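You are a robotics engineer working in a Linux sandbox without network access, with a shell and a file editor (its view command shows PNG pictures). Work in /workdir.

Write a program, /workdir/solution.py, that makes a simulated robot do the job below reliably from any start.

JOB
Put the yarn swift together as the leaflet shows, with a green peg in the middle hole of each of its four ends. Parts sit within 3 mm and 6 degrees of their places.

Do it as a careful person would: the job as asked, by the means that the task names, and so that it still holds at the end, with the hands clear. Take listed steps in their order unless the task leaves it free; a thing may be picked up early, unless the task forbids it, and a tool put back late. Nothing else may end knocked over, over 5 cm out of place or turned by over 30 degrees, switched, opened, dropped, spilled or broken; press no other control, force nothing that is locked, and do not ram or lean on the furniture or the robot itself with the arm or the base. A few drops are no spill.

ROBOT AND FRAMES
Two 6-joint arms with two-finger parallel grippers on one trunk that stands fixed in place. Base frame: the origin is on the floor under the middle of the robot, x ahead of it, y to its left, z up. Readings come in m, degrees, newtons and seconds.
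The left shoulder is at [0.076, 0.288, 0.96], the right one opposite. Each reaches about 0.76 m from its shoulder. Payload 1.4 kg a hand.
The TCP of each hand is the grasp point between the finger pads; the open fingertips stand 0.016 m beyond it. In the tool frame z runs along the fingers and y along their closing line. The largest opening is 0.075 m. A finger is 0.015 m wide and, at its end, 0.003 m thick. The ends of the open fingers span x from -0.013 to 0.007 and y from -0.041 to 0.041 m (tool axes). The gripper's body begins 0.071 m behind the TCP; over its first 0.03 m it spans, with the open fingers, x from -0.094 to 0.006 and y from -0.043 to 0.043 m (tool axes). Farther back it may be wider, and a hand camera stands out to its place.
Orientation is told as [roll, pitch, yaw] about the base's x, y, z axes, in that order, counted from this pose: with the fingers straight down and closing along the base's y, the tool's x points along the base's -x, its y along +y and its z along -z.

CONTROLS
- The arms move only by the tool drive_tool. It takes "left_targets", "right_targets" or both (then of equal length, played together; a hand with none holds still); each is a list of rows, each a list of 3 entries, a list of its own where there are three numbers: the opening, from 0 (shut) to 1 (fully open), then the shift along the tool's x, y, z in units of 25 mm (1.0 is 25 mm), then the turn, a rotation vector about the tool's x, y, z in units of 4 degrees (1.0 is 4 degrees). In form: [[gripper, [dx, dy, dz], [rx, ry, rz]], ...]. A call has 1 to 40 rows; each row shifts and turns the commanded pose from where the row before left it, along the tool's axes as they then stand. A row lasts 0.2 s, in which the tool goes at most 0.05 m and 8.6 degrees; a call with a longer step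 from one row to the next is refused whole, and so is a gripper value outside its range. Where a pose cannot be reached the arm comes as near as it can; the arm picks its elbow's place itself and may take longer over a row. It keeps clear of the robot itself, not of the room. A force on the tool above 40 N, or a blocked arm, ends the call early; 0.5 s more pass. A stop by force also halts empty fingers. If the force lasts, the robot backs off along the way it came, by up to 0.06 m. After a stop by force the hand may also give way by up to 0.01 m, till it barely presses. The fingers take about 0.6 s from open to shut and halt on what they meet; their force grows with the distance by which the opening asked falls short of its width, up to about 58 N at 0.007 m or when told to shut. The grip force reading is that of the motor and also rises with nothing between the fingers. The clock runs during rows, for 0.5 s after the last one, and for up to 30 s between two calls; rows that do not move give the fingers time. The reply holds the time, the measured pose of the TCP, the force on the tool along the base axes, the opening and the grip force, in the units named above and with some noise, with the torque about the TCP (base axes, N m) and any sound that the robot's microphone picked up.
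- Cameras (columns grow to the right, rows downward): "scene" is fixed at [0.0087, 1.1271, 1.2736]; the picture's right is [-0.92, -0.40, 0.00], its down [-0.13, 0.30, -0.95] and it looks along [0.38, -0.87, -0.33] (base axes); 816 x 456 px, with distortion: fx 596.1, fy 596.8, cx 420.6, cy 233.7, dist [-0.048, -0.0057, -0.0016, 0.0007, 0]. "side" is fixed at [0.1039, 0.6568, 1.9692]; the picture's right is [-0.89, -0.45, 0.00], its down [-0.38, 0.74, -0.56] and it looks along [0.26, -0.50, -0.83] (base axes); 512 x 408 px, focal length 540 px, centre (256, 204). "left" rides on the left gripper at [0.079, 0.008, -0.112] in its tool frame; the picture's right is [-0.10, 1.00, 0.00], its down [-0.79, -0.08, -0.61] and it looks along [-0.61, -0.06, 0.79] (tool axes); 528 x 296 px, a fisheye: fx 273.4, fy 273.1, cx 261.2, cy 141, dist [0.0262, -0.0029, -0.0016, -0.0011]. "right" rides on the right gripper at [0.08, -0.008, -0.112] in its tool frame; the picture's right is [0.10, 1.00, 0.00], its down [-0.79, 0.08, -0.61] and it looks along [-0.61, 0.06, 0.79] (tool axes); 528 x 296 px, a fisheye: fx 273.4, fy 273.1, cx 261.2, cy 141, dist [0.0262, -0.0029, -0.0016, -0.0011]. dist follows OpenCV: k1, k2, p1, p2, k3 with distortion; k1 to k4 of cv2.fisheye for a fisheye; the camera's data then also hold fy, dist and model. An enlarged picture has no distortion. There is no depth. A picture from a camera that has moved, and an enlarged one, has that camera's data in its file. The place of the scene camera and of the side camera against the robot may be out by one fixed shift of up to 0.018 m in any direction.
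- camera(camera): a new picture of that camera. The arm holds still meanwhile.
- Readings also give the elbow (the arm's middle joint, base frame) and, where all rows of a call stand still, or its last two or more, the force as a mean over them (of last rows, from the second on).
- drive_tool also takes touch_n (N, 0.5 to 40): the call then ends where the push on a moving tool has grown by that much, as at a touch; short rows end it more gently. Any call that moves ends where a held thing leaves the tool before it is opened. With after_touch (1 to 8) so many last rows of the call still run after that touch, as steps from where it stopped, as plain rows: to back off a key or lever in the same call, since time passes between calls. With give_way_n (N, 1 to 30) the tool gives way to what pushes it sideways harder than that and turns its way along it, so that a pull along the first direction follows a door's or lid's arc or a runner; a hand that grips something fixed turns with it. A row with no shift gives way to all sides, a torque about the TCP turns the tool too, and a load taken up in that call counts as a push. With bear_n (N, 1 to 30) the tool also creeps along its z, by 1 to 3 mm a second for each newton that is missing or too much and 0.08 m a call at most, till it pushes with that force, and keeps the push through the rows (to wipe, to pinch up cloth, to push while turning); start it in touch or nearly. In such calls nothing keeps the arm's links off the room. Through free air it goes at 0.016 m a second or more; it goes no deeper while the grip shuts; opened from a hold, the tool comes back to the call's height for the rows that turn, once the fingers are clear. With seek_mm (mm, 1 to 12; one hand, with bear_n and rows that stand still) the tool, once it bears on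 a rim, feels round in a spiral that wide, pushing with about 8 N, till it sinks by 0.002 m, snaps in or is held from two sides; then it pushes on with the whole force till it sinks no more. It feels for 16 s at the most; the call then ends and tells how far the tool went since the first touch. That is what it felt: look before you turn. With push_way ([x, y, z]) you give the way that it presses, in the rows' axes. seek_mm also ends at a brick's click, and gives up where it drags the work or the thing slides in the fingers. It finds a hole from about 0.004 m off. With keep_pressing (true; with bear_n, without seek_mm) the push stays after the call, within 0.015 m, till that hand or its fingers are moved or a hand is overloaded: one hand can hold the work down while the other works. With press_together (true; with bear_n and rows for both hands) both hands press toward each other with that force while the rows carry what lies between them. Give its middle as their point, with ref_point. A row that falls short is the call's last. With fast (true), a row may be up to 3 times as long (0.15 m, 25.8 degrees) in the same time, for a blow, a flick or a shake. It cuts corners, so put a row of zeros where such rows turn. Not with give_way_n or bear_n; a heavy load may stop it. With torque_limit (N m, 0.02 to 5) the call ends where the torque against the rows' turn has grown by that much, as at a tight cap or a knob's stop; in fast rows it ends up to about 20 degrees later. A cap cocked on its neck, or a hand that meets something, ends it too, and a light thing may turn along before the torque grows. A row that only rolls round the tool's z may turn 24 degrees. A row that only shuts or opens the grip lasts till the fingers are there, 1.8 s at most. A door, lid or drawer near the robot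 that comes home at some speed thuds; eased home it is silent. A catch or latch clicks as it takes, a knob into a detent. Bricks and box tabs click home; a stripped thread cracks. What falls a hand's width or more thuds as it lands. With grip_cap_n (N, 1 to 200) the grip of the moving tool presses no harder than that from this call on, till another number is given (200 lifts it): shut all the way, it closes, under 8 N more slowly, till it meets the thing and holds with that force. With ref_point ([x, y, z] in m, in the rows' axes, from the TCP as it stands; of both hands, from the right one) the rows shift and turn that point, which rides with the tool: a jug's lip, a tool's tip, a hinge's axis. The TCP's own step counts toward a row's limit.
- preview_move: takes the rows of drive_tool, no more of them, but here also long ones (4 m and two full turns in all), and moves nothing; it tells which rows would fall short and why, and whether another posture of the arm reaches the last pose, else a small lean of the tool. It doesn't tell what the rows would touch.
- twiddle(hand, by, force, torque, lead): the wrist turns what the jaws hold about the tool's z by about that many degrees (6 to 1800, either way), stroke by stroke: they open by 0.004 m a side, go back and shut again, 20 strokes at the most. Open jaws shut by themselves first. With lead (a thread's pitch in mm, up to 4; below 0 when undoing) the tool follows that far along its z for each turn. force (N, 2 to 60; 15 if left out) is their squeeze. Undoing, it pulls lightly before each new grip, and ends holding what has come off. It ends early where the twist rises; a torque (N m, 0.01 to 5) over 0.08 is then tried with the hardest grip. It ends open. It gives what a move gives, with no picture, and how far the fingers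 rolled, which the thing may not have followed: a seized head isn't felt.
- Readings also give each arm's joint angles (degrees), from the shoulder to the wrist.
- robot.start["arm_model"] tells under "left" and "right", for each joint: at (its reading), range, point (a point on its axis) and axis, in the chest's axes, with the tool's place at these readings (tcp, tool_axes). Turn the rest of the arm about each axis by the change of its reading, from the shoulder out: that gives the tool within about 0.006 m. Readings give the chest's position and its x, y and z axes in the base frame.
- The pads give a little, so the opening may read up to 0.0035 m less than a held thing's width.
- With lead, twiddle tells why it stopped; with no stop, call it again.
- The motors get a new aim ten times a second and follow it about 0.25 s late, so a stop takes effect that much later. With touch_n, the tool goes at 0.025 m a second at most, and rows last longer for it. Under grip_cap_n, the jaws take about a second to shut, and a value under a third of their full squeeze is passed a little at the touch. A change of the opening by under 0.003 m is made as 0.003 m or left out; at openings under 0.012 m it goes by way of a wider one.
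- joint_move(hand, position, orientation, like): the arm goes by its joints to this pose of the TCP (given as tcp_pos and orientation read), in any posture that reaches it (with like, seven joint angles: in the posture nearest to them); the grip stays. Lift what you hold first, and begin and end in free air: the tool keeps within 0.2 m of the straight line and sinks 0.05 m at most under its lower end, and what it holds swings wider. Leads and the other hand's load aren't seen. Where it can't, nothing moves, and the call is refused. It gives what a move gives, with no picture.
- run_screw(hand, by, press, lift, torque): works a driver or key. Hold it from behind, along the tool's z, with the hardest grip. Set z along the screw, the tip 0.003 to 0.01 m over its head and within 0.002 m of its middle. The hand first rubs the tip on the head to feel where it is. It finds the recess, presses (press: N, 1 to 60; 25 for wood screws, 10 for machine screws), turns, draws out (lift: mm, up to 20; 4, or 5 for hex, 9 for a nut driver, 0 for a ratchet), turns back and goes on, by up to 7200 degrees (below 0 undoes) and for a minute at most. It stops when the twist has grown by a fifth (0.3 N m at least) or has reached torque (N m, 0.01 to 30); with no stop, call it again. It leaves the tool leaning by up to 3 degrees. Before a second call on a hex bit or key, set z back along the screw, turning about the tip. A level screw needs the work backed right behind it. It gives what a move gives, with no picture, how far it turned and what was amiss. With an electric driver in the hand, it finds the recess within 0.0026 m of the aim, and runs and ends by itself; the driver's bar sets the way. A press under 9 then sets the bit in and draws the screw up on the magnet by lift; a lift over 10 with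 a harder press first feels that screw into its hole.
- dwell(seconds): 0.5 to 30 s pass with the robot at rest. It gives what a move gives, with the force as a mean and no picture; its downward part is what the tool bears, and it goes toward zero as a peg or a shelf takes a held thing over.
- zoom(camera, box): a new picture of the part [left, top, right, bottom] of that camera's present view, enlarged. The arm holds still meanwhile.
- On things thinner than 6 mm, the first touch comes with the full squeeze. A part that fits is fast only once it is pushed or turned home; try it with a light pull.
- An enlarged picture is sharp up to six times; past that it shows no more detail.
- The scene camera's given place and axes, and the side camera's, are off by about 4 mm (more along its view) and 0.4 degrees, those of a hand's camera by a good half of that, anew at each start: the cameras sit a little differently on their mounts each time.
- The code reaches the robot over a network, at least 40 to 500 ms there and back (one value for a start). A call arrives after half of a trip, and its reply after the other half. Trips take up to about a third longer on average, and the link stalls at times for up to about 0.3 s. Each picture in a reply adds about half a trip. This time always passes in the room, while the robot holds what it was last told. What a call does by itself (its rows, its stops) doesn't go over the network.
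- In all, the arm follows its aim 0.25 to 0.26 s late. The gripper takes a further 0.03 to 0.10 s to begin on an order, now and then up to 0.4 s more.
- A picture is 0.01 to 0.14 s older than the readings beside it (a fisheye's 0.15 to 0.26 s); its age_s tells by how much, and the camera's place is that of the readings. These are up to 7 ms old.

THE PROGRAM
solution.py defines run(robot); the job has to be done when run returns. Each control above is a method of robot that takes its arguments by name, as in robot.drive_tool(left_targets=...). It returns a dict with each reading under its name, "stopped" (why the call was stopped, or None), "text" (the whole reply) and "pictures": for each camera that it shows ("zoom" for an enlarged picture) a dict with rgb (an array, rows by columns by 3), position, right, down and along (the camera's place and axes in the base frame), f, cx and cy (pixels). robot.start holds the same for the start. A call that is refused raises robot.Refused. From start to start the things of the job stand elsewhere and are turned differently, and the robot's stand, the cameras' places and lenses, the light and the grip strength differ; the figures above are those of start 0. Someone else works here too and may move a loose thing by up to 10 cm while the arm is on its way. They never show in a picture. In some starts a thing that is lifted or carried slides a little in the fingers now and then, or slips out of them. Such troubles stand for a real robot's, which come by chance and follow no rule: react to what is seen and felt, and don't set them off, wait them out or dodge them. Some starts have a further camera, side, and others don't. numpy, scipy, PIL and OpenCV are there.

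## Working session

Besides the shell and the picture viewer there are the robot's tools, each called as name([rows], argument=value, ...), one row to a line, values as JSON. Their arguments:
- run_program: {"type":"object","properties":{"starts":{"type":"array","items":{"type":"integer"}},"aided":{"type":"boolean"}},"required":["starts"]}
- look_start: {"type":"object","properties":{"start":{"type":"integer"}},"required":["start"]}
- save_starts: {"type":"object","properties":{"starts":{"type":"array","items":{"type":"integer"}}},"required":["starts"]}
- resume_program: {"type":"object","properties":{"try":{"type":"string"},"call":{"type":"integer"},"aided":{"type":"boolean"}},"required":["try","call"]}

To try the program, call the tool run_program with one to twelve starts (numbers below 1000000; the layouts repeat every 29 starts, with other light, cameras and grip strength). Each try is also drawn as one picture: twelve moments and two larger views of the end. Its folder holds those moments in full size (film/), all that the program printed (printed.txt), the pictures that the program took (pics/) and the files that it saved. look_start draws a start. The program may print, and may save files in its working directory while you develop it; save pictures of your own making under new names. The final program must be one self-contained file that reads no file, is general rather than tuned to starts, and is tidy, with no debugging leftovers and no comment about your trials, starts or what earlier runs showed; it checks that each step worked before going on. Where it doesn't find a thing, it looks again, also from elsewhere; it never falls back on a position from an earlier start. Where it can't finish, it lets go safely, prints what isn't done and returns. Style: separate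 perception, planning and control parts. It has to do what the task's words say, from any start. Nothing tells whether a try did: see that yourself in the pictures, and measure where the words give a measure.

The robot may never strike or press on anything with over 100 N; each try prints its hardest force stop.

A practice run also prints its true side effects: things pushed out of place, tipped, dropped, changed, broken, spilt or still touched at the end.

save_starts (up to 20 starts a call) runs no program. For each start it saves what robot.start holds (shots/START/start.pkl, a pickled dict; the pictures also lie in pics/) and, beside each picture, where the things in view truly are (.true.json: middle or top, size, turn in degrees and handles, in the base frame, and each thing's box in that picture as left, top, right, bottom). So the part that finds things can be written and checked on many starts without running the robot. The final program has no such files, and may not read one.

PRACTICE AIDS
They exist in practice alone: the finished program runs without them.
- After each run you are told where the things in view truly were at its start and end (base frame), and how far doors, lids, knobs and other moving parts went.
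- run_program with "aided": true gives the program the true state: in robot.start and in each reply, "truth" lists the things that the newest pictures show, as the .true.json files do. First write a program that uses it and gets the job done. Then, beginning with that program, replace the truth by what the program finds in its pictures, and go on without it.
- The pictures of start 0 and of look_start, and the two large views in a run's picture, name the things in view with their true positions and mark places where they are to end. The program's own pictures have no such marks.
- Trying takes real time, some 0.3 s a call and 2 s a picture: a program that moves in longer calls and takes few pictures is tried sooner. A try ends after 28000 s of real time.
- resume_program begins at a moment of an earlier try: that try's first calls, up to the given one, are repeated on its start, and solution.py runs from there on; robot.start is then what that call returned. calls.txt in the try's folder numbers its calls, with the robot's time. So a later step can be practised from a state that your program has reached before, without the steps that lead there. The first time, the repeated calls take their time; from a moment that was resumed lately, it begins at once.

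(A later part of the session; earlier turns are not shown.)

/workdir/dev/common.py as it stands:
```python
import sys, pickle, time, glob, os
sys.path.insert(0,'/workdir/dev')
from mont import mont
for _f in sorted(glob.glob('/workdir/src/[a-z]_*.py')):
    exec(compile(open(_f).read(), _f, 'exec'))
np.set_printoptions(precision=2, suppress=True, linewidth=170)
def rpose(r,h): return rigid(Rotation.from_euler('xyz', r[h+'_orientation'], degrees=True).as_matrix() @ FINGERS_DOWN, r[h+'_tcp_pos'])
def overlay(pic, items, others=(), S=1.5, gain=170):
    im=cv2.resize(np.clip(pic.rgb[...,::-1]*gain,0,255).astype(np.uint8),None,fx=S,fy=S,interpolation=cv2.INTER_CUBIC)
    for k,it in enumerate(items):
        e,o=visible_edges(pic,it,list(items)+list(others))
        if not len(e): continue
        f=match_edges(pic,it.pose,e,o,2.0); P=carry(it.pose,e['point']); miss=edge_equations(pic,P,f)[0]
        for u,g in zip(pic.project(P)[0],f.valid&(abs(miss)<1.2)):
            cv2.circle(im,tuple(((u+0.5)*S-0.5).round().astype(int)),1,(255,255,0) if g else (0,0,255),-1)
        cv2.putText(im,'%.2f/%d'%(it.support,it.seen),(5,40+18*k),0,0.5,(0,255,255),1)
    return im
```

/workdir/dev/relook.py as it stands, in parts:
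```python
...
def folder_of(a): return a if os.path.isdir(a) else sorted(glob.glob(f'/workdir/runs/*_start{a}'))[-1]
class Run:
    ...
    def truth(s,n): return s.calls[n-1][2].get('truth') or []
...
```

```bash
cd /workdir; sed -n '/STEP .* peg/,$p' runs/020_start0/trace.txt | cut -c1-170 | head -120; cat runs/020_start0/printed.txt | tail -20
```

```text
STEP first peg seat [0.450 0.066 0.788] yaw 90
TAKE first peg #220 t=280.3 right tilt 28 x0 spins 0 315 cost 2 at [0.508 -0.316 0.764]
     jaw 40 -> 40.1
  #224 r p196 W[-1 -4] grasp[-2.8 0.4 101.5][0.4 0.1 0.4]
     nudge err[1.9 1.3 2.5] lag[1.0 2.0 -1.1] F[0 -0 1] w40.1
  #226 r p196 W[-0 -3] grasp[1.9 2.0 67.1][0.4 -0.5 -0.0]
     nudge err[0.9 0.3 -1.4] lag[-0.9 0.5 -4.1] F[-0 0 0] w40.1
  #228 r p164 p397 W[-1 -2] grasp[1.7 0.8 -0.3][-0.2 -0.6 -0.1]
     jaw 0 -> 14.9
  #231 r p193 W[-1 -3] seat[-229.6 -310.3 11.0][-0.3 0.5 -45.3] hand[-0.5 0.1 0.2][0.0 -0.5 0.1]
  #233 r p187 up99 W[5 -4] seat[-10.6 8.4 45.7][-0.6 0.3 1.0] hand[-0.3 -0.1 0.1][-0.2 -0.2 0.1]
        miss r/t [-10.6 8.3] host lean 0.8 z 789.5
     nudge err[-2.6 0.9 -0.8] lag[0.2 1.5 -2.2] F[-2 -1 0] w14.9
  #235 r p193 up99 W[7 -4] seat[-2.0 4.7 27.5][-0.3 0.6 0.7] hand[-0.2 -0.1 -0.0][-0.3 -0.0 0.1]
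        miss r/t [-2.2 4.6] host lean 0.7 z 789.3
     nudge err[3.1 0.9 0.4] lag[2.8 0.6 -1.9] F[0 0 -0] w14.9
  #237 r p193 up99 W[6 -5] seat[3.4 -1.7 22.1][0.5 -0.4 0.1] hand[-0.2 -0.1 -0.0][0.3 0.1 0.1]
        miss r/t [3.6 -1.5] host lean 0.5 z 789.0
     nudge err[1.5 -1.7 -4.0] lag[-0.2 -0.3 -2.8] F[-4 -3 -1] w14.8
  #239 r p190 up99 W[6 -4] seat[-0.5 -2.0 17.1][0.5 0.4 -0.2] hand[-0.2 -0.0 -0.1][0.4 0.3 0.1]
        miss r/t [-0.6 -1.9] host lean 0.4 z 788.8
     nudge err[2.2 -2.1 -1.2] lag[-0.2 -0.3 -2.8] F[1 1 1] w14.9
  #241 r p189 up99 W[6 -3] seat[-0.8 -2.9 17.2][3.1 -2.9 -0.3] hand[-0.1 -0.1 -0.1][0.3 0.2 0.1]
        miss r/t [0.1 -2.0] host lean 3.2 z 782.2
     nudge err[2.7 -2.6 4.3] lag[-0.2 -0.3 -2.8] F[-0 -1 1] w14.9
  #243 r p196 up99 W[6 -4] seat[1.7 -0.5 17.2][0.3 -0.7 -0.8] hand[-0.2 -0.1 -0.1][0.3 0.2 0.1]
        miss r/t [1.9 -0.4] host lean 2.8 z 782.8
     nudge err[4.6 -1.4 3.9] lag[-0.2 -0.3 -2.8] F[0 -0 1] w14.8
  #245 r p193 up99 W[7 -3] seat[2.1 -0.6 17.2][-0.0 -1.2 -0.9] hand[-0.2 -0.1 -0.1][0.3 0.2 0.1]
        miss r/t [2.4 -0.7] host lean 2.8 z 782.9
     nudge err[6.0 -0.3 4.2] lag[-0.2 -0.3 -2.8] F[0 -1 1] w14.8
  #247 r p194 up99 W[7 -3] seat[2.5 -1.0 17.2][-0.3 -1.3 -1.2] hand[-0.2 -0.1 -0.1][0.3 0.2 0.1]
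        miss r/t [2.9 -1.1] host lean 2.6 z 783.2
     nudge err[0.6 -1.1 -3.6] lag[-0.2 -0.3 -2.8] F[1 2 -0] w14.9
  #249 r p193 up99 W[7 -4] seat[3.1 0.7 17.3][-2.1 2.1 -1.6] hand[-0.2 -0.1 -0.1][0.2 0.3 0.1]
        miss r/t [2.5 0.1] host lean 0.4 z 788.6
     nudge err[-1.7 0.2 -6.8] lag[-0.2 -0.3 -2.8] F[2 2 -0] w14.9
  #251 r p198 up99 W[7 -4] seat[-1.1 2.1 18.7][-0.4 1.1 -0.5] hand[-0.2 -0.1 -0.1][0.1 0.3 0.1]
        miss r/t [-1.4 2.0] host lean 0.5 z 789.0
     nudge err[-0.0 -0.8 -1.1] lag[1.6 -0.4 3.5] F[0 0 0] w14.9
  #253 r p197 up99 W[6 -4] seat[-0.7 0.1 20.0][0.3 -0.0 0.2] hand[-0.2 -0.0 -0.1][-0.0 0.3 0.1]
        miss r/t [-0.7 0.1] host lean 0.4 z 788.7
     nudge err[1.4 0.8 5.9] lag[1.8 0.2 3.9] F[-1 -0 0] w14.8
  #255 r p197 up99 W[6 -4] seat[2.2 -0.4 20.8][0.3 -0.7 0.2] hand[-0.2 -0.0 -0.1][0.1 0.3 0.1]
        miss r/t [2.4 -0.3] host lean 0.3 z 788.4
     nudge err[1.1 -0.3 -0.8] lag[0.7 -0.9 -2.4] F[-1 -1 1] w14.9
  #257 r p198 up99 W[6 -4] seat[0.6 -2.0 20.1][0.1 -0.0 -0.3] hand[-0.2 -0.1 -0.0][0.2 0.3 0.1]
        miss r/t [0.6 -1.9] host lean 0.2 z 788.3
     nudge err[1.4 -0.6 -0.8] lag[-0.3 -1.2 -1.8] F[0 0 -0] w14.9
  #259 r p197 up99 W[5 -3] seat[0.6 -1.7 20.1][0.0 -0.0 -0.3] hand[-0.2 -0.1 -0.1][0.2 0.3 0.1]
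        miss r/t [0.6 -1.7] host lean 0.1 z 788.2
     nudge err[0.3 -2.1 -3.3] lag[-1.4 -0.9 -1.4] F[1 0 1] w14.9
  #261 r p198 up99 W[5 -4] seat[-1.8 -1.2 17.2][-0.0 0.4 0.0] hand[-0.2 -0.0 -0.1][0.1 0.3 0.1]
        miss r/t [-1.9 -1.2] host lean 0.1 z 788.2
     nudge err[-0.0 -1.8 3.0] lag[-1.4 -0.9 -1.4] F[1 0 0] w14.9
  #263 r p195 up99 W[5 -4] seat[0.4 0.4 14.2][-1.2 0.5 0.4] hand[-0.2 -0.0 -0.0][0.1 0.3 0.1]
        miss r/t [0.2 0.0] host lean 1.1 z 790.0
     nudge err[-2.1 -2.2 -4.0] lag[-1.4 -0.9 -1.4] F[-0 1 -0] w14.9
  #265 r p194 up99 W[6 -4] seat[-0.2 0.3 5.4][-0.6 0.6 -0.9] hand[-0.2 -0.0 -0.0][0.1 0.3 0.1]
        miss r/t [-0.4 0.1] host lean 1.0 z 789.9
     nudge err[-0.8 -0.7 -0.3] lag[-1.4 -0.9 -1.4] F[4 2 1] w14.8
    press 3
  #268 r p197 up99 W[6 -4] seat[-0.5 0.0 0.4][1.0 -1.2 -0.2] hand[-0.3 -0.1 -0.0][0.1 0.4 0.1]
     jaw 40 -> 40.0
  #271 r p183 lo95 W[6 4] sits[1.4 2.0 3.4 58.2]
TAKE first peg #271 t=341.7 left tilt 20 x0 spins 285 225 cost 0 at [0.432 0.070 0.789]
     jaw 40 -> 40.3
  #275 l ba76 ft67 W[-0 -4]
SEARCH first peg
  #277 l p499 p198 W[13 -5] grasp[-206.8 548.2 143.0][0.3 0.2 -31.5]
      p4[0.434 -0.431 0.764]y-0l0.2 p1[0.533 -0.414 0.764]y-0l0.2
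      errors[-0.2 0.5 0.3 1.4 1.0 -0.1 -0.0 0.1 0.1 -0.0 -0.0 0.0 -5.8 -0.4 3.2]
TAKE first peg #277 t=356.9 right tilt 28 x0 spins 345 300 cost 2 at [0.533 -0.414 0.764]
     jaw 40 -> 40.0
  #281 r p198 W[6 -2] grasp[3.7 -0.8 104.9][-0.1 0.5 0.3]
     nudge err[2.9 -0.0 1.8] lag[1.1 0.2 -1.0] F[1 -0 0] w40.0
  #283 r p192 W[5 -2] grasp[3.4 0.1 65.6][0.4 -0.1 -0.3]
     nudge err[-0.2 -0.2 0.0] lag[-1.6 0.1 -2.9] F[-1 0 1] w40.0
  #285 r p199 W[4 -1] grasp[0.6 -0.4 1.3][-0.1 0.4 -0.3]
     jaw 0 -> 14.9
  #288 r p295 p199 W[3 -1] seat[-288.7 -395.2 11.2][-0.1 0.4 -62.6] hand[-0.5 -0.1 -1.5][-0.1 -0.2 0.3]
  #290 r ft99 p162 W[4 -0] seat[-6.2 1.3 42.3][0.4 -5.0 2.1] hand[4.6 -0.1 -5.9][0.0 -5.6 0.3]
END real 674s cpu 48s calls 291
Trying again: the first peg was not where it had been.
Not finished: lost sight of the swift.
```

```bash
cd /workdir; python3 dev/relook.py s0 268 271 275 290; sed -n '266,292p' runs/020_start0/calls.txt | cut -c1-200
```

```text
268 ['first peg', 'upper arm'] 5 0.97/75 | 1.00/16 1.00/153 | 0.00/16 1.00/152 | 0.97/92 1.00/16 1.00/153 | 0.97/94 1.00/153
271 ['first peg', 'lower arm'] 6 0.00/3 0.00/20 0.04/166 0.06/154 | 0.64/16 0.00/17 0.97/188 0.10/178 | 0.00/193 | 0.75/220 | 0.90/11 0.94/220 0.00/17 0.95/188 0.11/150 | 0.83/220 0.95/188
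275 ['base', 'cross foot'] 6 0.17/164 0.70/103 0.00/6 0.11/442 0.11/438 | 0.75/162 0.84/102 0.00/7 0.14/439 0.12/450 | 0.00/220 | 0.29/220 | 0.75/160 0.31/220 0.00/7 0.88/117 0.14/439 0.12/448 | 0.76/159 0.67/106
290 ['cross foot', 'first peg'] 38 0.27/121 | 0.26/138 | 0.08/32 0.09/134 | 1.00/25 0.03/150 | 1.00/26 0.04/145 0.62/144 | 1.00/37 0.62/144
266 334.1 s drive_tool
267 337.0 s drive_tool
268 337.2 s zoom
269 339.2 s drive_tool
270 341.7 s drive_tool
271 341.9 s zoom
272 347.5 s drive_tool
273 349.2 s drive_tool
274 353.1 s drive_tool
275 353.3 s zoom
276 356.9 s drive_tool
277 357.0 s zoom
278 360.9 s drive_tool
279 362.4 s drive_tool
280 366.1 s drive_tool
281 366.3 s zoom
282 368.6 s drive_tool
283 368.7 s zoom
284 371.4 s drive_tool
285 371.6 s zoom
286 373.6 s drive_tool
287 375.7 s drive_tool
288 375.8 s zoom
289 381.7 s drive_tool
290 381.9 s zoom
291 388.0 s drive_tool
```

View /workdir/dev/m1.png

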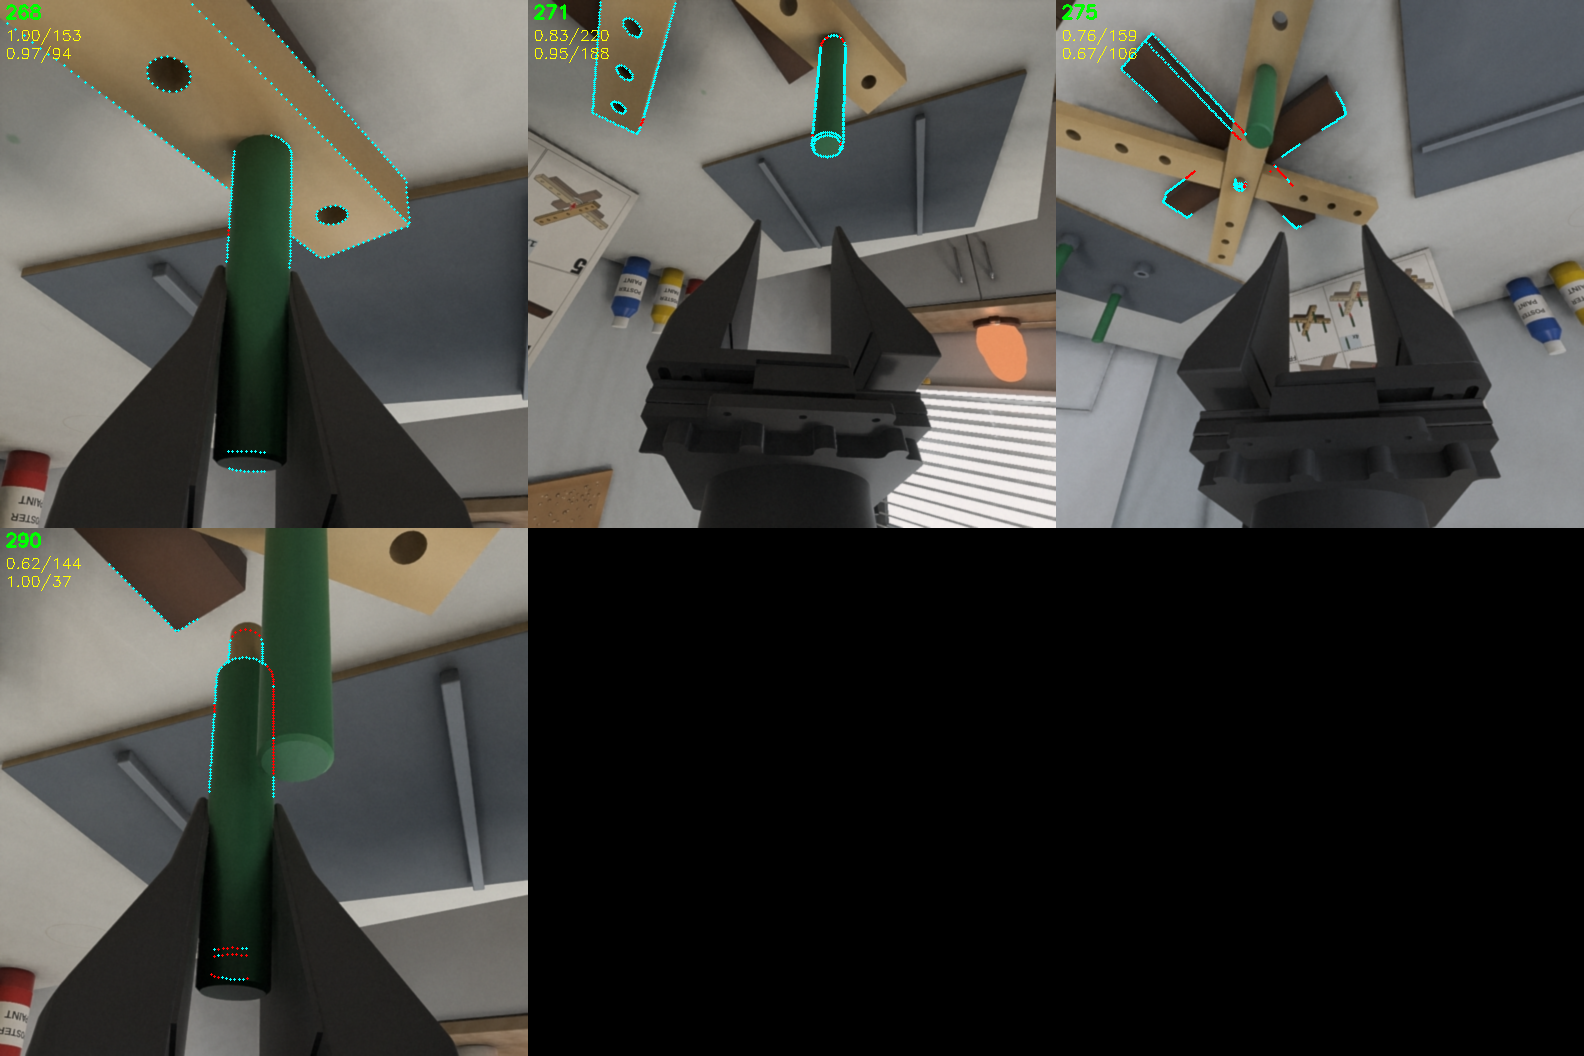

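```bash
cd /workdir; cat > dev/tru.py <<'E'
"""tru.py START from to pattern : true poses over calls"""
from relook import *
R=Run(folder_of(sys.argv[1]))
for n in range(int(sys.argv[2]),int(sys.argv[3])+1):
    c=R.calls[n-1]
    print(n,c[0][:5],c[2].get('time_s'),' | '.join('%s %s y%.1f t%.1f'%(t['name'][-8:],np.round(t['centre'],4).tolist(),t.get('yaw',0),t.get('tilt',0)) for t in R.truth(n) if any(p in t['name'] for p in sys.argv[4:])))
E
python3 dev/tru.py 0 262 277 arm; python3 - <<'E'
import sys; sys.path.insert(0,'dev')
from relook import *
R=Run(folder_of('0'))
print(R.truth(268))
E
```

```text
262 drive 330.6 wift arm [0.458, -0.031, 0.779] y2.0 t0.0 | wift arm [0.458, -0.031, 0.779] y-88.0 t180.0
263 zoom None wift arm [0.458, -0.031, 0.779] y2.0 t0.0 | wift arm [0.458, -0.031, 0.779] y-88.0 t180.0
264 drive 332.3 wift arm [0.458, -0.031, 0.779] y3.0 t0.0 | wift arm [0.458, -0.031, 0.779] y-86.0 t180.0
265 zoom None wift arm [0.458, -0.031, 0.779] y3.0 t0.0 | wift arm [0.458, -0.031, 0.779] y-86.0 t180.0
266 drive 334.1 wift arm [0.458, -0.031, 0.779] y4.0 t0.0 | wift arm [0.458, -0.031, 0.78] y-86.0 t178.0
267 drive 337.0 wift arm [0.458, -0.031, 0.779] y4.0 t0.0 | wift arm [0.458, -0.031, 0.78] y-86.0 t178.0
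268 zoom None wift arm [0.458, -0.031, 0.779] y4.0 t0.0 | wift arm [0.458, -0.031, 0.78] y-86.0 t178.0
269 drive 339.2 wift arm [0.457, -0.032, 0.779] y7.0 t0.0 | wift arm [0.457, -0.032, 0.78] y-83.0 t177.0
270 drive 341.7 wift arm [0.456, -0.033, 0.78] y16.0 t1.0 | wift arm [0.456, -0.033, 0.783] y-74.0 t172.0
271 zoom None wift arm [0.457, -0.033, 0.779] y22.0 t1.0 | wift arm [0.457, -0.033, 0.781] y-69.0 t176.0
272 drive 347.5 wift arm [0.457, -0.03, 0.779] y34.0 t0.0 | wift arm [0.457, -0.03, 0.779] y-56.0 t180.0
273 drive 349.2 wift arm [0.457, -0.03, 0.779] y34.0 t0.0 | wift arm [0.457, -0.03, 0.779] y-56.0 t180.0
274 drive 353.1 wift arm [0.457, -0.03, 0.779] y34.0 t0.0 | wift arm [0.457, -0.03, 0.779] y-56.0 t180.0
275 zoom None wift arm [0.457, -0.03, 0.779] y34.0 t0.0 | wift arm [0.457, -0.03, 0.779] y-56.0 t180.0
276 drive 356.9 wift arm [0.457, -0.03, 0.779] y34.0 t0.0 | wift arm [0.457, -0.03, 0.779] y-56.0 t180.0
277 zoom None wift arm [0.457, -0.03, 0.779] y34.0 t0.0 | wift arm [0.457, -0.03, 0.779] y-56.0 t180.0
[{'name': 'swift base', 'centre': [0.458, -0.031, 0.77], 'size': [0.24, 0.034, 0.06], 'yaw': -1.0, 'tilt': 0, 'foot_top_z': [0.74, 0.8]}, {'name': 'dark cross foot', 'centre': [0.458, -0.031, 0.749], 'size': [0.24, 0.034, 0.018], 'yaw': -91.0, 'tilt': 180, 'foot_top_z': [0.74, 0.758]}, {'name': 'bearing disc', 'centre': [0.458, -0.031, 0.764], 'size': [0.048, 0.048, 0.012], 'yaw': 23.0, 'tilt': 0, 'foot_top_z': [0.758, 0.77]}, {'name': 'swift arm', 'centre': [0.458, -0.031, 0.779], 'size': [0.32, 0.034, 0.018], 'yaw': 4.0, 'tilt': 0, 'foot_top_z': [0.77, 0.788]}, {'name': 'swift arm', 'centre': [0.458, -0.031, 0.78], 'size': [0.32, 0.034, 0.018], 'yaw': -86.0, 'tilt': 178, 'foot_top_z': [0.765, 0.795]}, {'name': 'green yarn peg', 'centre': [0.41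, -0.324, 0.798], 'size': [0.016, 0.016, 0.102], 'yaw': -84.0, 'tilt': 0, 'foot_top_z': [0.747, 0.849]}, {'name': 'green yarn peg', 'centre': [0.421, -0.423, 0.798], 'size': [0.016, 0.016, 0.102], 'yaw': -84.0, 'tilt': 0, 'foot_top_z': [0.747, 0.849]}, {'name': 'green yarn peg', 'centre': [0.45, 0.074, 0.819], 'size': [0.016, 0.016, 0.102], 'yaw': -35.0, 'tilt': 1, 'foot_top_z': [0.768, 0.87]}, {'name': 'green yarn peg', 'centre': [0.52, -0.412, 0.798], 'size': [0.016, 0.016, 0.102], 'yaw': -84.0, 'tilt': 0, 'foot_top_z': [0.747, 0.849]}, {'name': 'swift bar board', 'centre': [0.505, 0.273, 0.747], 'size': [0.25, 0.33, 0.014], 'yaw': -104.0, 'tilt': 0, 'foot_top_z': [0.74, 0.754]}, {'name': 'descant parts board', 'centre': [0.625, 0.277, 0.514], 'size': [0.19, 0.22, 0.027], 'yaw': -90.0, 'tilt': 0, 'foot_top_z': [0.501, 0.528]}, {'name': 'yarn swift leaflet', 'centre': [0.843, -0.118, 0.873], 'size': [0.42, 0.193, 0.265], 'yaw': -95.0, 'tilt': 0, 'foot_top_z': [0.74, 1.005]}, {'name': 'brown body joint', 'centre': [0.622, 0.322, 0.527], 'size': [0.024, 0.024, 0.18], 'yaw': -90.0, 'tilt': 90, 'foot_top_z': [0.514, 0.54]}]
```

```bash
cd /workdir; sed -n '/STEP cross/,$p' runs/020_start3/trace.txt | grep -v jaw | cut -c1-130 | sed -n '8,75p'; python3 dev/tru.py 3 62 100 base foot | grep zoom
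```

```text
     nudge err[-0.4 0.3 -1.7] lag[-0.5 -0.6 -2.6] F[0 0 -0] w52.5
  #41 l ft99 lo99 up99 W[6 -5] grasp[-0.3 2.0 -1.8][-0.0 0.1 0.5]
     nudge err[-0.1 -0.2 -1.3] lag[0.2 -0.9 -0.9] F[-0 0 0] w52.5
  #43 l ft98 lo98 up97 W[7 -5] grasp[-0.7 -0.1 -1.9][0.0 0.1 0.1]
  #46 l ft99 lo98 up98 W[8 -6] seat[-246.3 55.4 45.9][-0.8 1.1 87.9] hand[1.0 -0.1 1.7][-0.1 -0.1 -0.0]
  #48 l ba99 ft95 W[1 -17] seat[-11.7 -8.0 78.0][-0.7 0.8 0.5] hand[1.3 -0.0 1.8][-0.2 -0.1 -0.0]
        miss r/t [-11.8 -7.9] host lean 0.0 z 749.0
     nudge err[-2.1 0.2 0.3] lag[-0.1 -2.5 1.8] F[-1 -0 -0] w33.3
  #50 l ba99 ft96 di57 W[0 -18] seat[1.7 -2.4 62.3][-0.4 0.0 -0.3] hand[1.3 -0.0 1.7][-0.2 -0.0 -0.0]
        miss r/t [1.8 -2.4] host lean 0.0 z 749.0
     nudge err[-0.3 -2.5 1.1] lag[1.4 -2.5 1.7] F[4 -3 -0] w33.3
  #52 l ba99 ft96 di58 W[0 -17] seat[3.5 -0.3 56.1][-0.4 0.0 -0.4] hand[1.3 -0.1 1.7][-0.3 -0.0 -0.0]
        miss r/t [3.5 -0.3] host lean 0.0 z 749.0
     nudge err[-2.1 -0.6 -3.3] lag[0.9 -0.4 1.1] F[2 -0 -0] w33.3
  #54 l ba99 ft93 W[1 -15] seat[1.6 -1.3 50.8][-0.2 -0.0 -0.2] hand[1.3 0.0 1.9][-0.2 -0.3 -0.0]
        miss r/t [1.6 -1.3] host lean 0.0 z 749.0
     nudge err[-2.0 -2.4 4.3] lag[0.9 -0.4 1.1] F[1 -2 3] w33.3
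  #56 l ba99 ft91 di66 W[1 -15] seat[1.8 -1.0 50.8][-0.3 -0.5 -0.3] hand[1.4 0.0 1.9][-0.2 -0.3 -0.0]
        miss r/t [1.8 -1.0] host lean 0.0 z 749.0
     nudge err[-2.3 -3.7 4.2] lag[0.9 -0.4 1.1] F[1 -1 1] w33.3
  #58 l ba99 ft93 W[1 -14] seat[1.0 0.4 50.8][-0.0 -0.7 -0.4] hand[1.4 -0.0 1.9][-0.2 -0.3 -0.0]
        miss r/t [1.0 0.4] host lean 0.0 z 749.0
     nudge err[-1.5 -4.7 4.5] lag[0.9 -0.4 1.1] F[0 -1 2] w33.3
  #60 l ba99 ft96 W[1 -14] seat[1.0 0.9 50.9][0.0 -0.9 -0.4] hand[1.3 -0.0 1.9][-0.2 -0.3 -0.0]
        miss r/t [1.0 0.9] host lean 0.0 z 749.0
     nudge err[-0.3 -6.0 4.0] lag[0.9 -0.4 1.1] F[0 -1 2] w33.3
  #62 l ba99 ft95 W[1 -14] seat[1.1 1.1 50.8][0.3 -1.2 -0.4] hand[1.3 -0.0 1.8][-0.2 -0.2 -0.0]
        miss r/t [1.0 1.1] host lean 0.0 z 749.0
     nudge err[-4.1 1.9 -7.0] lag[0.9 -0.4 1.1] F[-0 -0 -2] w33.3
  #64 l ba99 ft95 di59 W[0 -16] seat[-3.9 -1.7 52.7][-0.8 -0.1 -0.1] hand[1.4 0.0 1.9][-0.2 -0.3 0.0]
        miss r/t [-3.9 -1.7] host lean 0.0 z 749.0
     nudge err[1.9 0.6 2.9] lag[4.2 -2.2 8.3] F[-0 -0 -1] w33.3
  #66 l ba99 ft91 di58 W[-0 -16] seat[-1.1 3.3 57.3][0.3 -0.3 0.5] hand[1.4 0.0 1.9][-0.2 -0.3 -0.0]
        miss r/t [-1.0 3.3] host lean 0.0 z 749.0
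     nudge err[-1.6 -0.8 0.6] lag[1.4 -2.7 5.8] F[1 -1 -1] w33.3
  #68 l ba99 ft93 W[-0 -16] seat[0.7 -0.6 54.6][0.2 0.1 -0.1] hand[1.3 0.0 1.9][-0.2 -0.3 0.0]
        miss r/t [0.7 -0.6] host lean 0.0 z 749.0
     nudge err[0.0 -0.4 4.5] lag[2.2 -1.8 5.5] F[-1 0 -1] w33.3
  #70 l ba99 ft95 W[0 -15] seat[1.5 0.3 52.4][0.4 -0.1 -0.1] hand[1.4 0.0 1.9][-0.2 -0.3 0.0]
        miss r/t [1.5 0.3] host lean 0.0 z 749.0
     nudge err[-1.6 -0.1 -2.1] lag[1.4 -1.4 1.4] F[-1 1 -1] w33.3
  #72 l ba99 ft93 W[1 -15] seat[0.3 -1.1 52.1][-0.0 0.2 -0.2] hand[1.3 0.0 1.9][-0.2 -0.3 0.0]
        miss r/t [0.3 -1.1] host lean 0.0 z 749.0
     nudge err[-1.2 -0.8 3.0] lag[2.2 -1.2 3.7] F[0 -1 -1] w33.3
  #74 l ba99 ft91 di62 W[0 -16] seat[0.8 -0.6 50.7][0.1 0.2 -0.1] hand[1.4 0.0 1.9][-0.2 -0.3 0.0]
        miss r/t [0.8 -0.6] host lean 0.0 z 749.0
     nudge err[-1.3 -1.1 4.7] lag[2.2 -1.2 3.7] F[-2 1 1] w33.3
  #76 l ba99 ft93 di68 W[1 -14] seat[1.3 0.1 50.7][0.2 0.1 -0.2] hand[1.4 0.0 1.9][-0.1 -0.3 0.0]
        miss r/t [1.3 0.1] host lean 0.0 z 749.0
     nudge err[-0.5 -2.9 5.2] lag[2.2 -1.2 3.7] F[-0 -1 1] w33.3
  #78 l ba99 ft96 di60 W[0 -15] seat[0.9 0.5 50.7][0.2 -0.1 -0.3] hand[1.3 0.0 1.8][-0.1 -0.3 0.0]
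        miss r/t [0.9 0.5] host lean 0.0 z 749.0
     nudge err[0.1 -3.8 4.9] lag[2.2 -1.2 3.7] F[-0 -0 1] w33.3
  #80 l ba99 ft91 W[0 -14] seat[1.0 0.5 50.8][0.4 -0.2 -0.3] hand[1.4 0.0 1.9][-0.1 -0.3 0.0]
        miss r/t [1.0 0.5] host lean 0.0 z 749.0
     nudge err[0.9 -4.7 5.0] lag[2.2 -1.2 3.7] F[1 -1 2] w33.3
  #82 l ba99 ft89 W[1 -15] seat[1.0 0.4 50.8][0.3 -0.4 -0.3] hand[1.4 0.0 1.9][-0.1 -0.3 0.0]
        miss r/t [1.0 0.4] host lean 0.0 z 749.0
     nudge err[-1.0 -0.1 -2.2] lag[2.2 -1.2 3.7] F[0 -0 -2] w33.3
  #84 l ba99 ft97 W[1 -15] seat[-0.9 0.0 57.4][-0.3 -0.1 -0.0] hand[1.3 0.0 1.9][-0.1 -0.3 0.0]
        miss r/t [-0.9 0.0] host lean 0.0 z 749.0
     nudge err[-0.0 0.4 3.4] lag[2.4 -1.2 6.5] F[-0 0 -0] w33.3
  #86 l ba99 ft95 W[1 -15] seat[-0.5 0.6 57.6][-0.2 -0.2 0.0] hand[1.3 0.0 1.9][-0.2 -0.3 0.0]
        miss r/t [-0.5 0.6] host lean 0.0 z 749.0
     nudge err[2.0 1.2 1.4] lag[1.8 -1.8 3.7] F[3 -1 -1] w33.3
  #88 l ba99 ft95 W[0 -16] seat[-0.9 3.4 55.5][0.5 0.1 0.1] hand[1.3 0.0 1.8][-0.1 -0.3 0.0]
        miss r/t [-0.9 3.4] host lean 0.0 z 749.0
     nudge err[-1.1 1.4 -2.3] lag[0.0 -1.5 2.2] F[1 -1 -1] w33.3
62 zoom None ift base [0.473, 0.037, 0.77] y7.0 t0.0 | oss foot [0.475, 0.035, 0.8] y-83.0 t179.0
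64 zoom None ift base [0.473, 0.037, 0.77] y7.0 t0.0 | oss foot [0.471, 0.039, 0.802] y-83.0 t178.0
66 zoom None ift base [0.473, 0.037, 0.77] y7.0 t0.0 | oss foot [0.477, 0.037, 0.806] y-82.0 t178.0
68 zoom None ift base [0.473, 0.037, 0.77] y7.0 t0.0 | oss foot [0.473, 0.034, 0.804] y-83.0 t178.0
70 zoom None ift base [0.473, 0.037, 0.77] y7.0 t0.0 | oss foot [0.474, 0.034, 0.801] y-83.0 t178.0
72 zoom None ift base [0.473, 0.037, 0.77] y7.0 t0.0 | oss foot [0.472, 0.035, 0.801] y-83.0 t178.0
74 zoom None ift base [0.473, 0.037, 0.77] y7.0 t0.0 | oss foot [0.473, 0.034, 0.8] y-83.0 t178.0
76 zoom None ift base [0.473, 0.037, 0.77] y7.0 t0.0 | oss foot [0.473, 0.034, 0.8] y-83.0 t178.0
78 zoom None ift base [0.473, 0.037, 0.77] y7.0 t0.0 | oss foot [0.474, 0.034, 0.8] y-83.0 t178.0
80 zoom None ift base [0.473, 0.037, 0.77] y7.0 t0.0 | oss foot [0.474, 0.034, 0.8] y-83.0 t178.0
82 zoom None ift base [0.473, 0.037, 0.77] y7.0 t0.0 | oss foot [0.474, 0.035, 0.8] y-83.0 t178.0
84 zoom None ift base [0.473, 0.037, 0.77] y7.0 t0.0 | oss foot [0.473, 0.036, 0.806] y-83.0 t178.0
86 zoom None ift base [0.473, 0.037, 0.77] y7.0 t0.0 | oss foot [0.474, 0.036, 0.807] y-82.0 t178.0
88 zoom None ift base [0.473, 0.037, 0.77] y7.0 t0.0 | oss foot [0.476, 0.036, 0.804] y-82.0 t178.0
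90 zoom None ift base [0.473, 0.037, 0.77] y7.0 t0.0 | oss foot [0.472, 0.037, 0.801] y-82.0 t178.0
92 zoom None ift base [0.473, 0.037, 0.77] y7.0 t0.0 | oss foot [0.475, 0.034, 0.8] y-82.0 t178.0
94 zoom None ift base [0.473, 0.037, 0.77] y7.0 t0.0 | oss foot [0.475, 0.034, 0.8] y-82.0 t178.0
96 zoom None ift base [0.473, 0.037, 0.77] y7.0 t0.0 | oss foot [0.475, 0.034, 0.8] y-82.0 t178.0
98 zoom None ift base [0.473, 0.037, 0.77] y7.0 t0.0 | oss foot [0.475, 0.034, 0.8] y-82.0 t178.0
100 zoom None ift base [0.473, 0.037, 0.77] y7.0 t0.0 | oss foot [0.471, 0.036, 0.806] y-82.0 t178.0
```

```bash
cd /workdir; cat dev/play.py; cd dev; python3 play.py 3 left 47 112 | cut -c1-170
```

```text
from relook import *
def series(R,side):
    aim=rpose(R.start,side); out=[]
    for n,(name,kw,rep) in enumerate(R.calls,1):
        if name!='drive_tool' or side+'_targets' not in kw: continue
        path=[aim]
        for g,d,r in kw[side+'_targets']:
            aim=aim@twist(np.r_[np.array(d)*0.025,np.radians(np.array(r)*4)]); path.append(aim)
        read=rpose(rep,side)
        if n<len(R.calls) and R.calls[n][0]=='zoom' and R.calls[n][1]['camera']==side:
            mount=inverse(rpose(R.start,side))@camera_pose(R.start['pictures'][side]); read=camera_pose(R.calls[n][2]['pictures']['zoom'])@inverse(mount)
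        out.append(dict(n=n,path=joints_of(side,np.array(path))[0],read=joints_of(side,read)[0],stopped=rep['stopped'],pose=read,aim=aim))
        if rep['stopped']: aim=read
    return out
if __name__=='__main__':
    R=Run(folder_of(sys.argv[1])); S=series(R,sys.argv[2]); a,b=int(sys.argv[3]),int(sys.argv[4])
    f=lambda v:' '.join('%5.2f'%x for x in v)
    for p,s in zip(S,S[1:]):
        if a<=s['n']<=b: print('%3d'%s['n'],'dcmd',f(np.clip(s['path'][-1]-s['path'][0],-9,9)),'| dread',f(np.clip(s['read']-p['read'],-9,9)),'| e',f(s['path'][-1]-s['read']))
 47 dcmd -9.00  7.57 -9.00  9.00 -9.00 -9.00 | dread -9.00  7.52 -9.00  9.00 -9.00 -9.00 | e -0.10 -0.44  0.37 -0.49 -0.50 -0.15
 49 dcmd -0.61  3.26 -1.76 -2.53 -0.31  0.18 | dread -0.63  2.98 -1.34 -2.62 -0.52  0.13 | e -0.08 -0.17 -0.05 -0.40 -0.30 -0.10
 51 dcmd  0.25  0.40  0.91 -1.65  0.18  0.05 | dread  0.10  0.88 -0.10 -0.94  0.05 -0.03 | e  0.07 -0.65  0.96 -1.11 -0.17 -0.02
 53 dcmd  0.29 -0.64  1.57 -1.28  0.19  0.07 | dread  0.12 -0.35  1.91 -1.71  0.18  0.13 | e  0.24 -0.93  0.62 -0.69 -0.16 -0.09
 55 dcmd  0.25  0.67  0.85 -1.45  0.11 -0.17 | dread  0.28  0.08 -0.02 -0.16 -0.38 -0.22 | e  0.21 -0.35  1.50 -1.98  0.33 -0.04
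 57 dcmd  0.37  0.11 -0.16  0.13  0.00 -0.28 | dread  0.21 -0.23  0.60 -0.72 -0.11 -0.29 | e  0.37 -0.01  0.74 -1.13  0.44 -0.03
 59 dcmd  0.09 -0.27  0.60 -0.34  0.03 -0.10 | dread  0.09 -0.29  0.50 -0.48 -0.09  0.02 | e  0.36  0.00  0.83 -0.99  0.56 -0.16
 61 dcmd  0.07 -0.54  0.92 -0.50  0.04  0.02 | dread  0.06 -0.32  0.65 -0.69 -0.15 -0.02 | e  0.37 -0.22  1.11 -0.79  0.75 -0.12
 63 dcmd -0.64 -0.80 -1.99  2.62  0.10  0.69 | dread -0.19 -0.12 -0.63  2.11  0.55  0.35 | e -0.08 -0.89 -0.26 -0.28  0.29  0.22
 65 dcmd -0.49  0.01 -0.39 -0.34  0.54  0.55 | dread -0.26 -0.01 -0.95 -0.11  0.52  0.62 | e -0.31 -0.87  0.30 -0.51  0.32  0.15
 67 dcmd -0.31  0.13  0.35 -0.07  0.06 -0.20 | dread -0.52 -0.10  0.74 -0.42  0.24 -0.04 | e -0.11 -0.64 -0.09 -0.16  0.13 -0.01
 69 dcmd  0.17  0.71  0.30 -0.83 -0.17 -0.04 | dread  0.13  0.28  0.11 -0.57 -0.06 -0.02 | e -0.07 -0.21  0.09 -0.43  0.01 -0.03
 71 dcmd  0.16 -0.03 -0.50  0.92 -0.10 -0.01 | dread  0.03  0.08 -0.16  0.55  0.07 -0.01 | e  0.06 -0.33 -0.25 -0.06 -0.16 -0.04
 73 dcmd  0.15  0.38  0.34 -0.84 -0.16  0.03 | dread  0.01  0.17  0.03 -0.37 -0.01 -0.02 | e  0.20 -0.12  0.06 -0.52 -0.31  0.01
 75 dcmd  0.16  0.22  0.14 -0.41 -0.04 -0.20 | dread  0.10  0.04 -0.00 -0.07 -0.06 -0.07 | e  0.26  0.06  0.21 -0.86 -0.29 -0.12
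 77 dcmd  0.23 -0.22  0.46 -0.15 -0.07 -0.10 | dread  0.14 -0.09  0.15 -0.17 -0.19 -0.15 | e  0.35 -0.08  0.52 -0.84 -0.17 -0.07
 79 dcmd  0.10 -0.28  0.46 -0.22 -0.06 -0.03 | dread  0.01 -0.21  0.44 -0.40 -0.02 -0.02 | e  0.43 -0.15  0.54 -0.66 -0.21 -0.08
 81 dcmd  0.06 -0.18  0.33 -0.04  0.02 -0.14 | dread  0.13 -0.01 -0.00 -0.07 -0.28 -0.16 | e  0.36 -0.32  0.87 -0.63  0.10 -0.06
 83 dcmd -0.33 -0.51 -2.54  2.93 -0.01  0.29 | dread  0.04 -0.04 -1.62  2.42  0.03  0.16 | e  0.00 -0.78 -0.05 -0.12  0.05  0.07
 85 dcmd -0.19  0.07  0.59 -0.93  0.24  0.18 | dread -0.01  0.04 -0.04 -0.14  0.00  0.01 | e -0.18 -0.75  0.57 -0.92  0.29  0.25
 87 dcmd -0.20  0.04  0.64 -0.84  0.29  0.14 | dread -0.27 -0.04  0.48 -0.95  0.70  0.10 | e -0.11 -0.68  0.74 -0.81 -0.11  0.29
 89 dcmd -0.15 -0.09  0.37  0.07 -0.38  0.13 | dread -0.07  0.01  0.78 -0.24 -0.33  0.19 | e -0.18 -0.77  0.34 -0.49 -0.16  0.23
 91 dcmd -0.18  0.91  0.17 -1.14  0.01  0.25 | dread -0.16  0.18  0.14 -1.00  0.00  0.17 | e -0.21 -0.04  0.37 -0.64 -0.15  0.31
 93 dcmd  0.06 -0.28  0.83 -0.47  0.02 -0.18 | dread -0.00 -0.22  0.46 -0.52 -0.00  0.02 | e -0.14 -0.10  0.74 -0.59 -0.13  0.11
 95 dcmd  0.07 -0.41  0.77 -0.39 -0.04 -0.05 | dread  0.03 -0.39  0.78 -0.78 -0.00 -0.03 | e -0.10 -0.12  0.73 -0.20 -0.17  0.09
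 97 dcmd  0.10 -0.38  0.68 -0.23 -0.01 -0.16 | dread  0.11 -0.38  0.68 -0.65 -0.02 -0.05 | e -0.11 -0.13  0.72  0.21 -0.16 -0.02
 99 dcmd  0.09 -0.29 -2.95  3.19  0.00 -0.01 | dread -0.02 -0.01 -1.75  3.30  0.01  0.01 | e  0.00 -0.41 -0.48  0.11 -0.17 -0.04
101 dcmd -0.01  0.84 -0.94  0.09 -0.08 -0.15 | dread  0.01  0.52 -1.14  0.26  0.00 -0.03 | e -0.02 -0.09 -0.28 -0.06 -0.25 -0.16
103 dcmd -0.01  0.43  0.05 -0.05  0.05 -0.22 | dread -0.03  0.54 -0.18  0.16  0.02 -0.34 | e -0.00 -0.20 -0.05 -0.27 -0.21 -0.04
105 dcmd  0.01  0.30  1.00 -1.43 -0.03  0.15 | dread  0.05  0.12  0.83 -1.09 -0.01  0.00 | e -0.03 -0.02  0.12 -0.61 -0.23  0.11
107 dcmd  0.07  0.23  0.27 -0.45 -0.00  0.03 | dread -0.01 -0.02  0.10 -0.12  0.00  0.01 | e  0.04  0.23  0.29 -0.94 -0.24  0.14
109 dcmd  0.03  0.01  0.05 -0.05 -0.04 -0.10 | dread -0.00  0.00 -0.00  0.00  0.00  0.00 | e  0.07  0.23  0.34 -0.99 -0.28  0.04
111 dcmd -0.00 -0.04  0.07 -0.04  0.01 -0.01 | dread  0.01 -0.01  0.01  0.00 -0.00 -0.01 | e  0.06  0.20  0.41 -1.03 -0.27  0.04
```

```bash
cd /workdir; cat dev/p_noise.py dev/play3.py dev/play4.py dev/play5.py; grep -l "p_noise\|def probe\|noise" runs/*/solution.py; ls runs/*/rec.pkl; for d in runs/01[5-9]*; do echo $d $(wc -l < $d/calls.txt) $(wc -l < $d/solution.py); done
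```

```text
import pickle
def run(robot):
    log=[]
    class R:
        start=robot.start
        def drive_tool(s,**k):
            s.last=robot.drive_tool(**k); return s.last
    r=R()
    side="left"; h=Hand(r,side); home=level(0.45,-0.0,0.90,-40)@pointing(15)
    h.move(raised(h.pose,0.05),home)
    def row(d,R0): return [h.order,(R0.T@np.array(d)/0.025).tolist(),[0,0,0]]
    def go(tag,steps,**o):
        R0=h.aim[:3,:3]
        rep=r.drive_tool(left_targets=[row(d,R0) for d in steps],**o); h._note(rep)
        h.aim=shift(*np.sum(steps,axis=0))@h.aim
        log.append((tag,h.aim.copy(),h.read.copy(),rep["stopped"],rep["time_s"],rep["left_force"]))
    Z=(0,0,0)
    for tag,dz,n,rows,o in (("0.2",0.0002,20,1,{}),("0.7",0.0007,15,1,{}),("2",0.002,12,1,{}),("6",0.006,8,1,{}),("6x3",0.002,8,3,{}),("6x12",0.0005,8,12,{}),("6touch",0.006,8,1,dict(touch_n=30))):
        for rep in range(2):
            for way in (1,-1):
                go("turn",[(0,0,way*0.006),Z])
                for k in range(n): go(tag+("u" if way>0 else "d"),[(0,0,way*dz)]*rows+[Z],**o)
    way=(h.aim[:3,:3].T@np.array([0,0,-1.0])).tolist()
    for rep in range(3):
        h.aim=h.read; h.move(raised(home,0.07))
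        for k in range(8):
            if h.read[2,3]<0.86: break
            go("bear",[Z],bear_n=1,push_way=way)
            if k<2: print(r.last["text"][-400:])
    pickle.dump(log,open("log.pkl","wb"))
from common import *
L=pickle.load(open(sorted(glob.glob('/workdir/runs/*/log.pkl'))[-1],'rb'))
f=lambda v:' '.join('%5.2f'%x for x in v)
for p,s in zip(L,L[1:]):
    side,tag,aim,read,q=s
    if side!='left' or tag in('degauss',): continue
    print('%-9s'%tag,'dcmd',f((aim-p[2])[:3,3]*1000),'lag',f((aim-read)[:3,3]*1000),'| e',f(joints_of(side,aim)[0]-joints_of(side,read)[0]))
from common import *
L=pickle.load(open(sorted(glob.glob('/workdir/runs/*/log.pkl'))[-1],'rb'))
f=lambda v:' '.join('%5.2f'%x for x in v)
Rr=turn('z',-37.5)[:3,:3]
G={}
for p,s in zip(L,L[1:]):
    lag=Rr.T@(s[1]-s[2])[:3,3]*1000; l0=Rr.T@(p[1]-p[2])[:3,3]*1000
    G.setdefault(s[0],[]).append(np.r_[lag,lag-l0,s[4]-p[4]])
    if s[0]=='bear': print('bear dread',f(Rr.T@(s[2]-p[2])[:3,3]*1000),'dt %.2f'%(s[4]-p[4]),s[3],s[5])
for k,v in G.items():
    v=np.array(v); print('%-8s'%k,len(v),'mean',f(v[:,:3].mean(0)),'sd',f(v[:,:3].std(0)),'rms step',f(np.sqrt((v[:,3:6]**2).mean(0))),'dt %.2f'%v[:,6].mean())
from common import *
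from plot import plot
L=pickle.load(open(sorted(glob.glob('/workdir/runs/*/log.pkl'))[-1],'rb'))
Rr=turn('z',-37.5)[:3,:3]
L=[s for s in L if s[0]!='bear']
lag=np.array([Rr.T@(s[1]-s[2])[:3,3]*1000 for s in L]); z=np.array([s[1][2,3] for s in L])
e=np.array([joints_of('left',s[1])[0]-joints_of('left',s[2])[0] for s in L])
plot([('z',z),('lag r t z',lag),('sh el pi',e[:,1:4]),('sum swing roll twist',np.c_[e[:,1:4].sum(1),e[:,[0,4,5]]])],H=190)
runs/009_start0/rec.pkl
runs/010_start0/rec.pkl
runs/011_start0/rec.pkl
runs/012_start0/rec.pkl
runs/013_start0/rec.pkl
runs/014_start0/rec.pkl
runs/016_start0/rec.pkl
runs/017_start0/rec.pkl
runs/018_start0/rec.pkl
runs/020_start0/rec.pkl
runs/020_start2/rec.pkl
runs/020_start3/rec.pkl
runs/015_start0 144 1520
runs/016_start0 3 1576
runs/017_start0 228 1577
runs/018_start0 240 1623
runs/019_start0 372 1279
```

```bash
cd /workdir/dev; python3 play4.py | grep -v "^bear d"; python3 play5.py; cat plot.py | head -12
```

```text
0.2u     40 mean -0.55 -0.56 -0.73 sd  0.44  0.20  0.83 rms step  0.34  0.21  0.49 dt 1.08
turn     27 mean  0.92 -0.17  2.67 sd  1.29  0.37  1.91 rms step  1.14  0.29  3.70 dt 1.08
0.2d     40 mean  0.41 -0.38  1.48 sd  0.43  0.27  0.53 rms step  0.37  0.21  0.58 dt 1.08
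0.7u     30 mean -0.04 -0.39 -0.04 sd  0.45  0.32  1.07 rms step  0.61  0.46  1.27 dt 1.09
0.7d     30 mean  0.52 -0.28  2.08 sd  0.49  0.22  1.10 rms step  0.46  0.23  0.93 dt 1.08
2u       24 mean -0.11 -0.36 -0.89 sd  0.35  0.45  0.78 rms step  0.51  0.72  1.15 dt 1.09
2d       24 mean  1.28 -0.01  3.21 sd  0.54  0.26  0.97 rms step  0.44  0.37  0.60 dt 1.09
6u       16 mean  0.01 -0.05 -0.82 sd  0.37  0.29  1.04 rms step  0.46  0.39  1.49 dt 1.09
6d       16 mean  0.73 -0.35  3.49 sd  0.35  0.32  0.67 rms step  0.45  0.27  1.00 dt 1.11
6x3u     16 mean  0.30 -0.26 -0.06 sd  0.50  0.21  1.17 rms step  0.76  0.26  1.30 dt 1.48
6x3d     16 mean  0.86  0.03  3.25 sd  0.40  0.41  1.10 rms step  0.59  0.55  1.61 dt 1.47
6x12u    16 mean  1.93 -0.12 -0.67 sd  1.03  0.37  1.11 rms step  0.86  0.53  1.36 dt 3.28
6x12d    16 mean  2.10  0.01  1.78 sd  0.82  0.21  0.86 rms step  0.94  0.20  1.67 dt 3.28
6touchu  16 mean -0.32 -0.08 -0.81 sd  0.34  0.27  0.81 rms step  0.45  0.35  1.19 dt 1.12
6touchd  16 mean  1.00  0.01  3.53 sd  0.53  0.37  0.45 rms step  0.53  0.38  0.87 dt 1.13
bear     24 mean  1.26  0.18  3.63 sd 12.56  0.75  3.66 rms step  6.15  0.66  3.67 dt 1.16
import numpy as np, cv2
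def plot(panels,path='/workdir/dev/m1.png',W=1500,H=220):
    ims=[]
    for title,Y in panels:
        Y=np.asarray(Y,float).reshape(len(Y),-1); im=np.full((H,W,3),255,np.uint8); lo,hi=Y.min(),Y.max()
        y=lambda v:int(H-10-(v-lo)/(hi-lo+1e-9)*(H-20))
        if lo<0<hi: cv2.line(im,(0,y(0)),(W,y(0)),(180,180,180))
        for k in range(Y.shape[1]):
            P=np.array([(int(10+i*(W-20)/len(Y)),y(v)) for i,v in enumerate(Y[:,k])]); cv2.polylines(im,[P],False,[(0,0,220),(0,160,0),(220,0,0),(0,0,0)][k],1,cv2.LINE_AA)
        cv2.putText(im,'%s  [%.2f, %.2f]'%(title,lo,hi),(5,14),0,0.5,(0,0,0)); cv2.line(im,(0,H-1),(W,H-1),(0,0,0)); ims.append(im)
    cv2.imwrite(path,np.vstack(ims))
```

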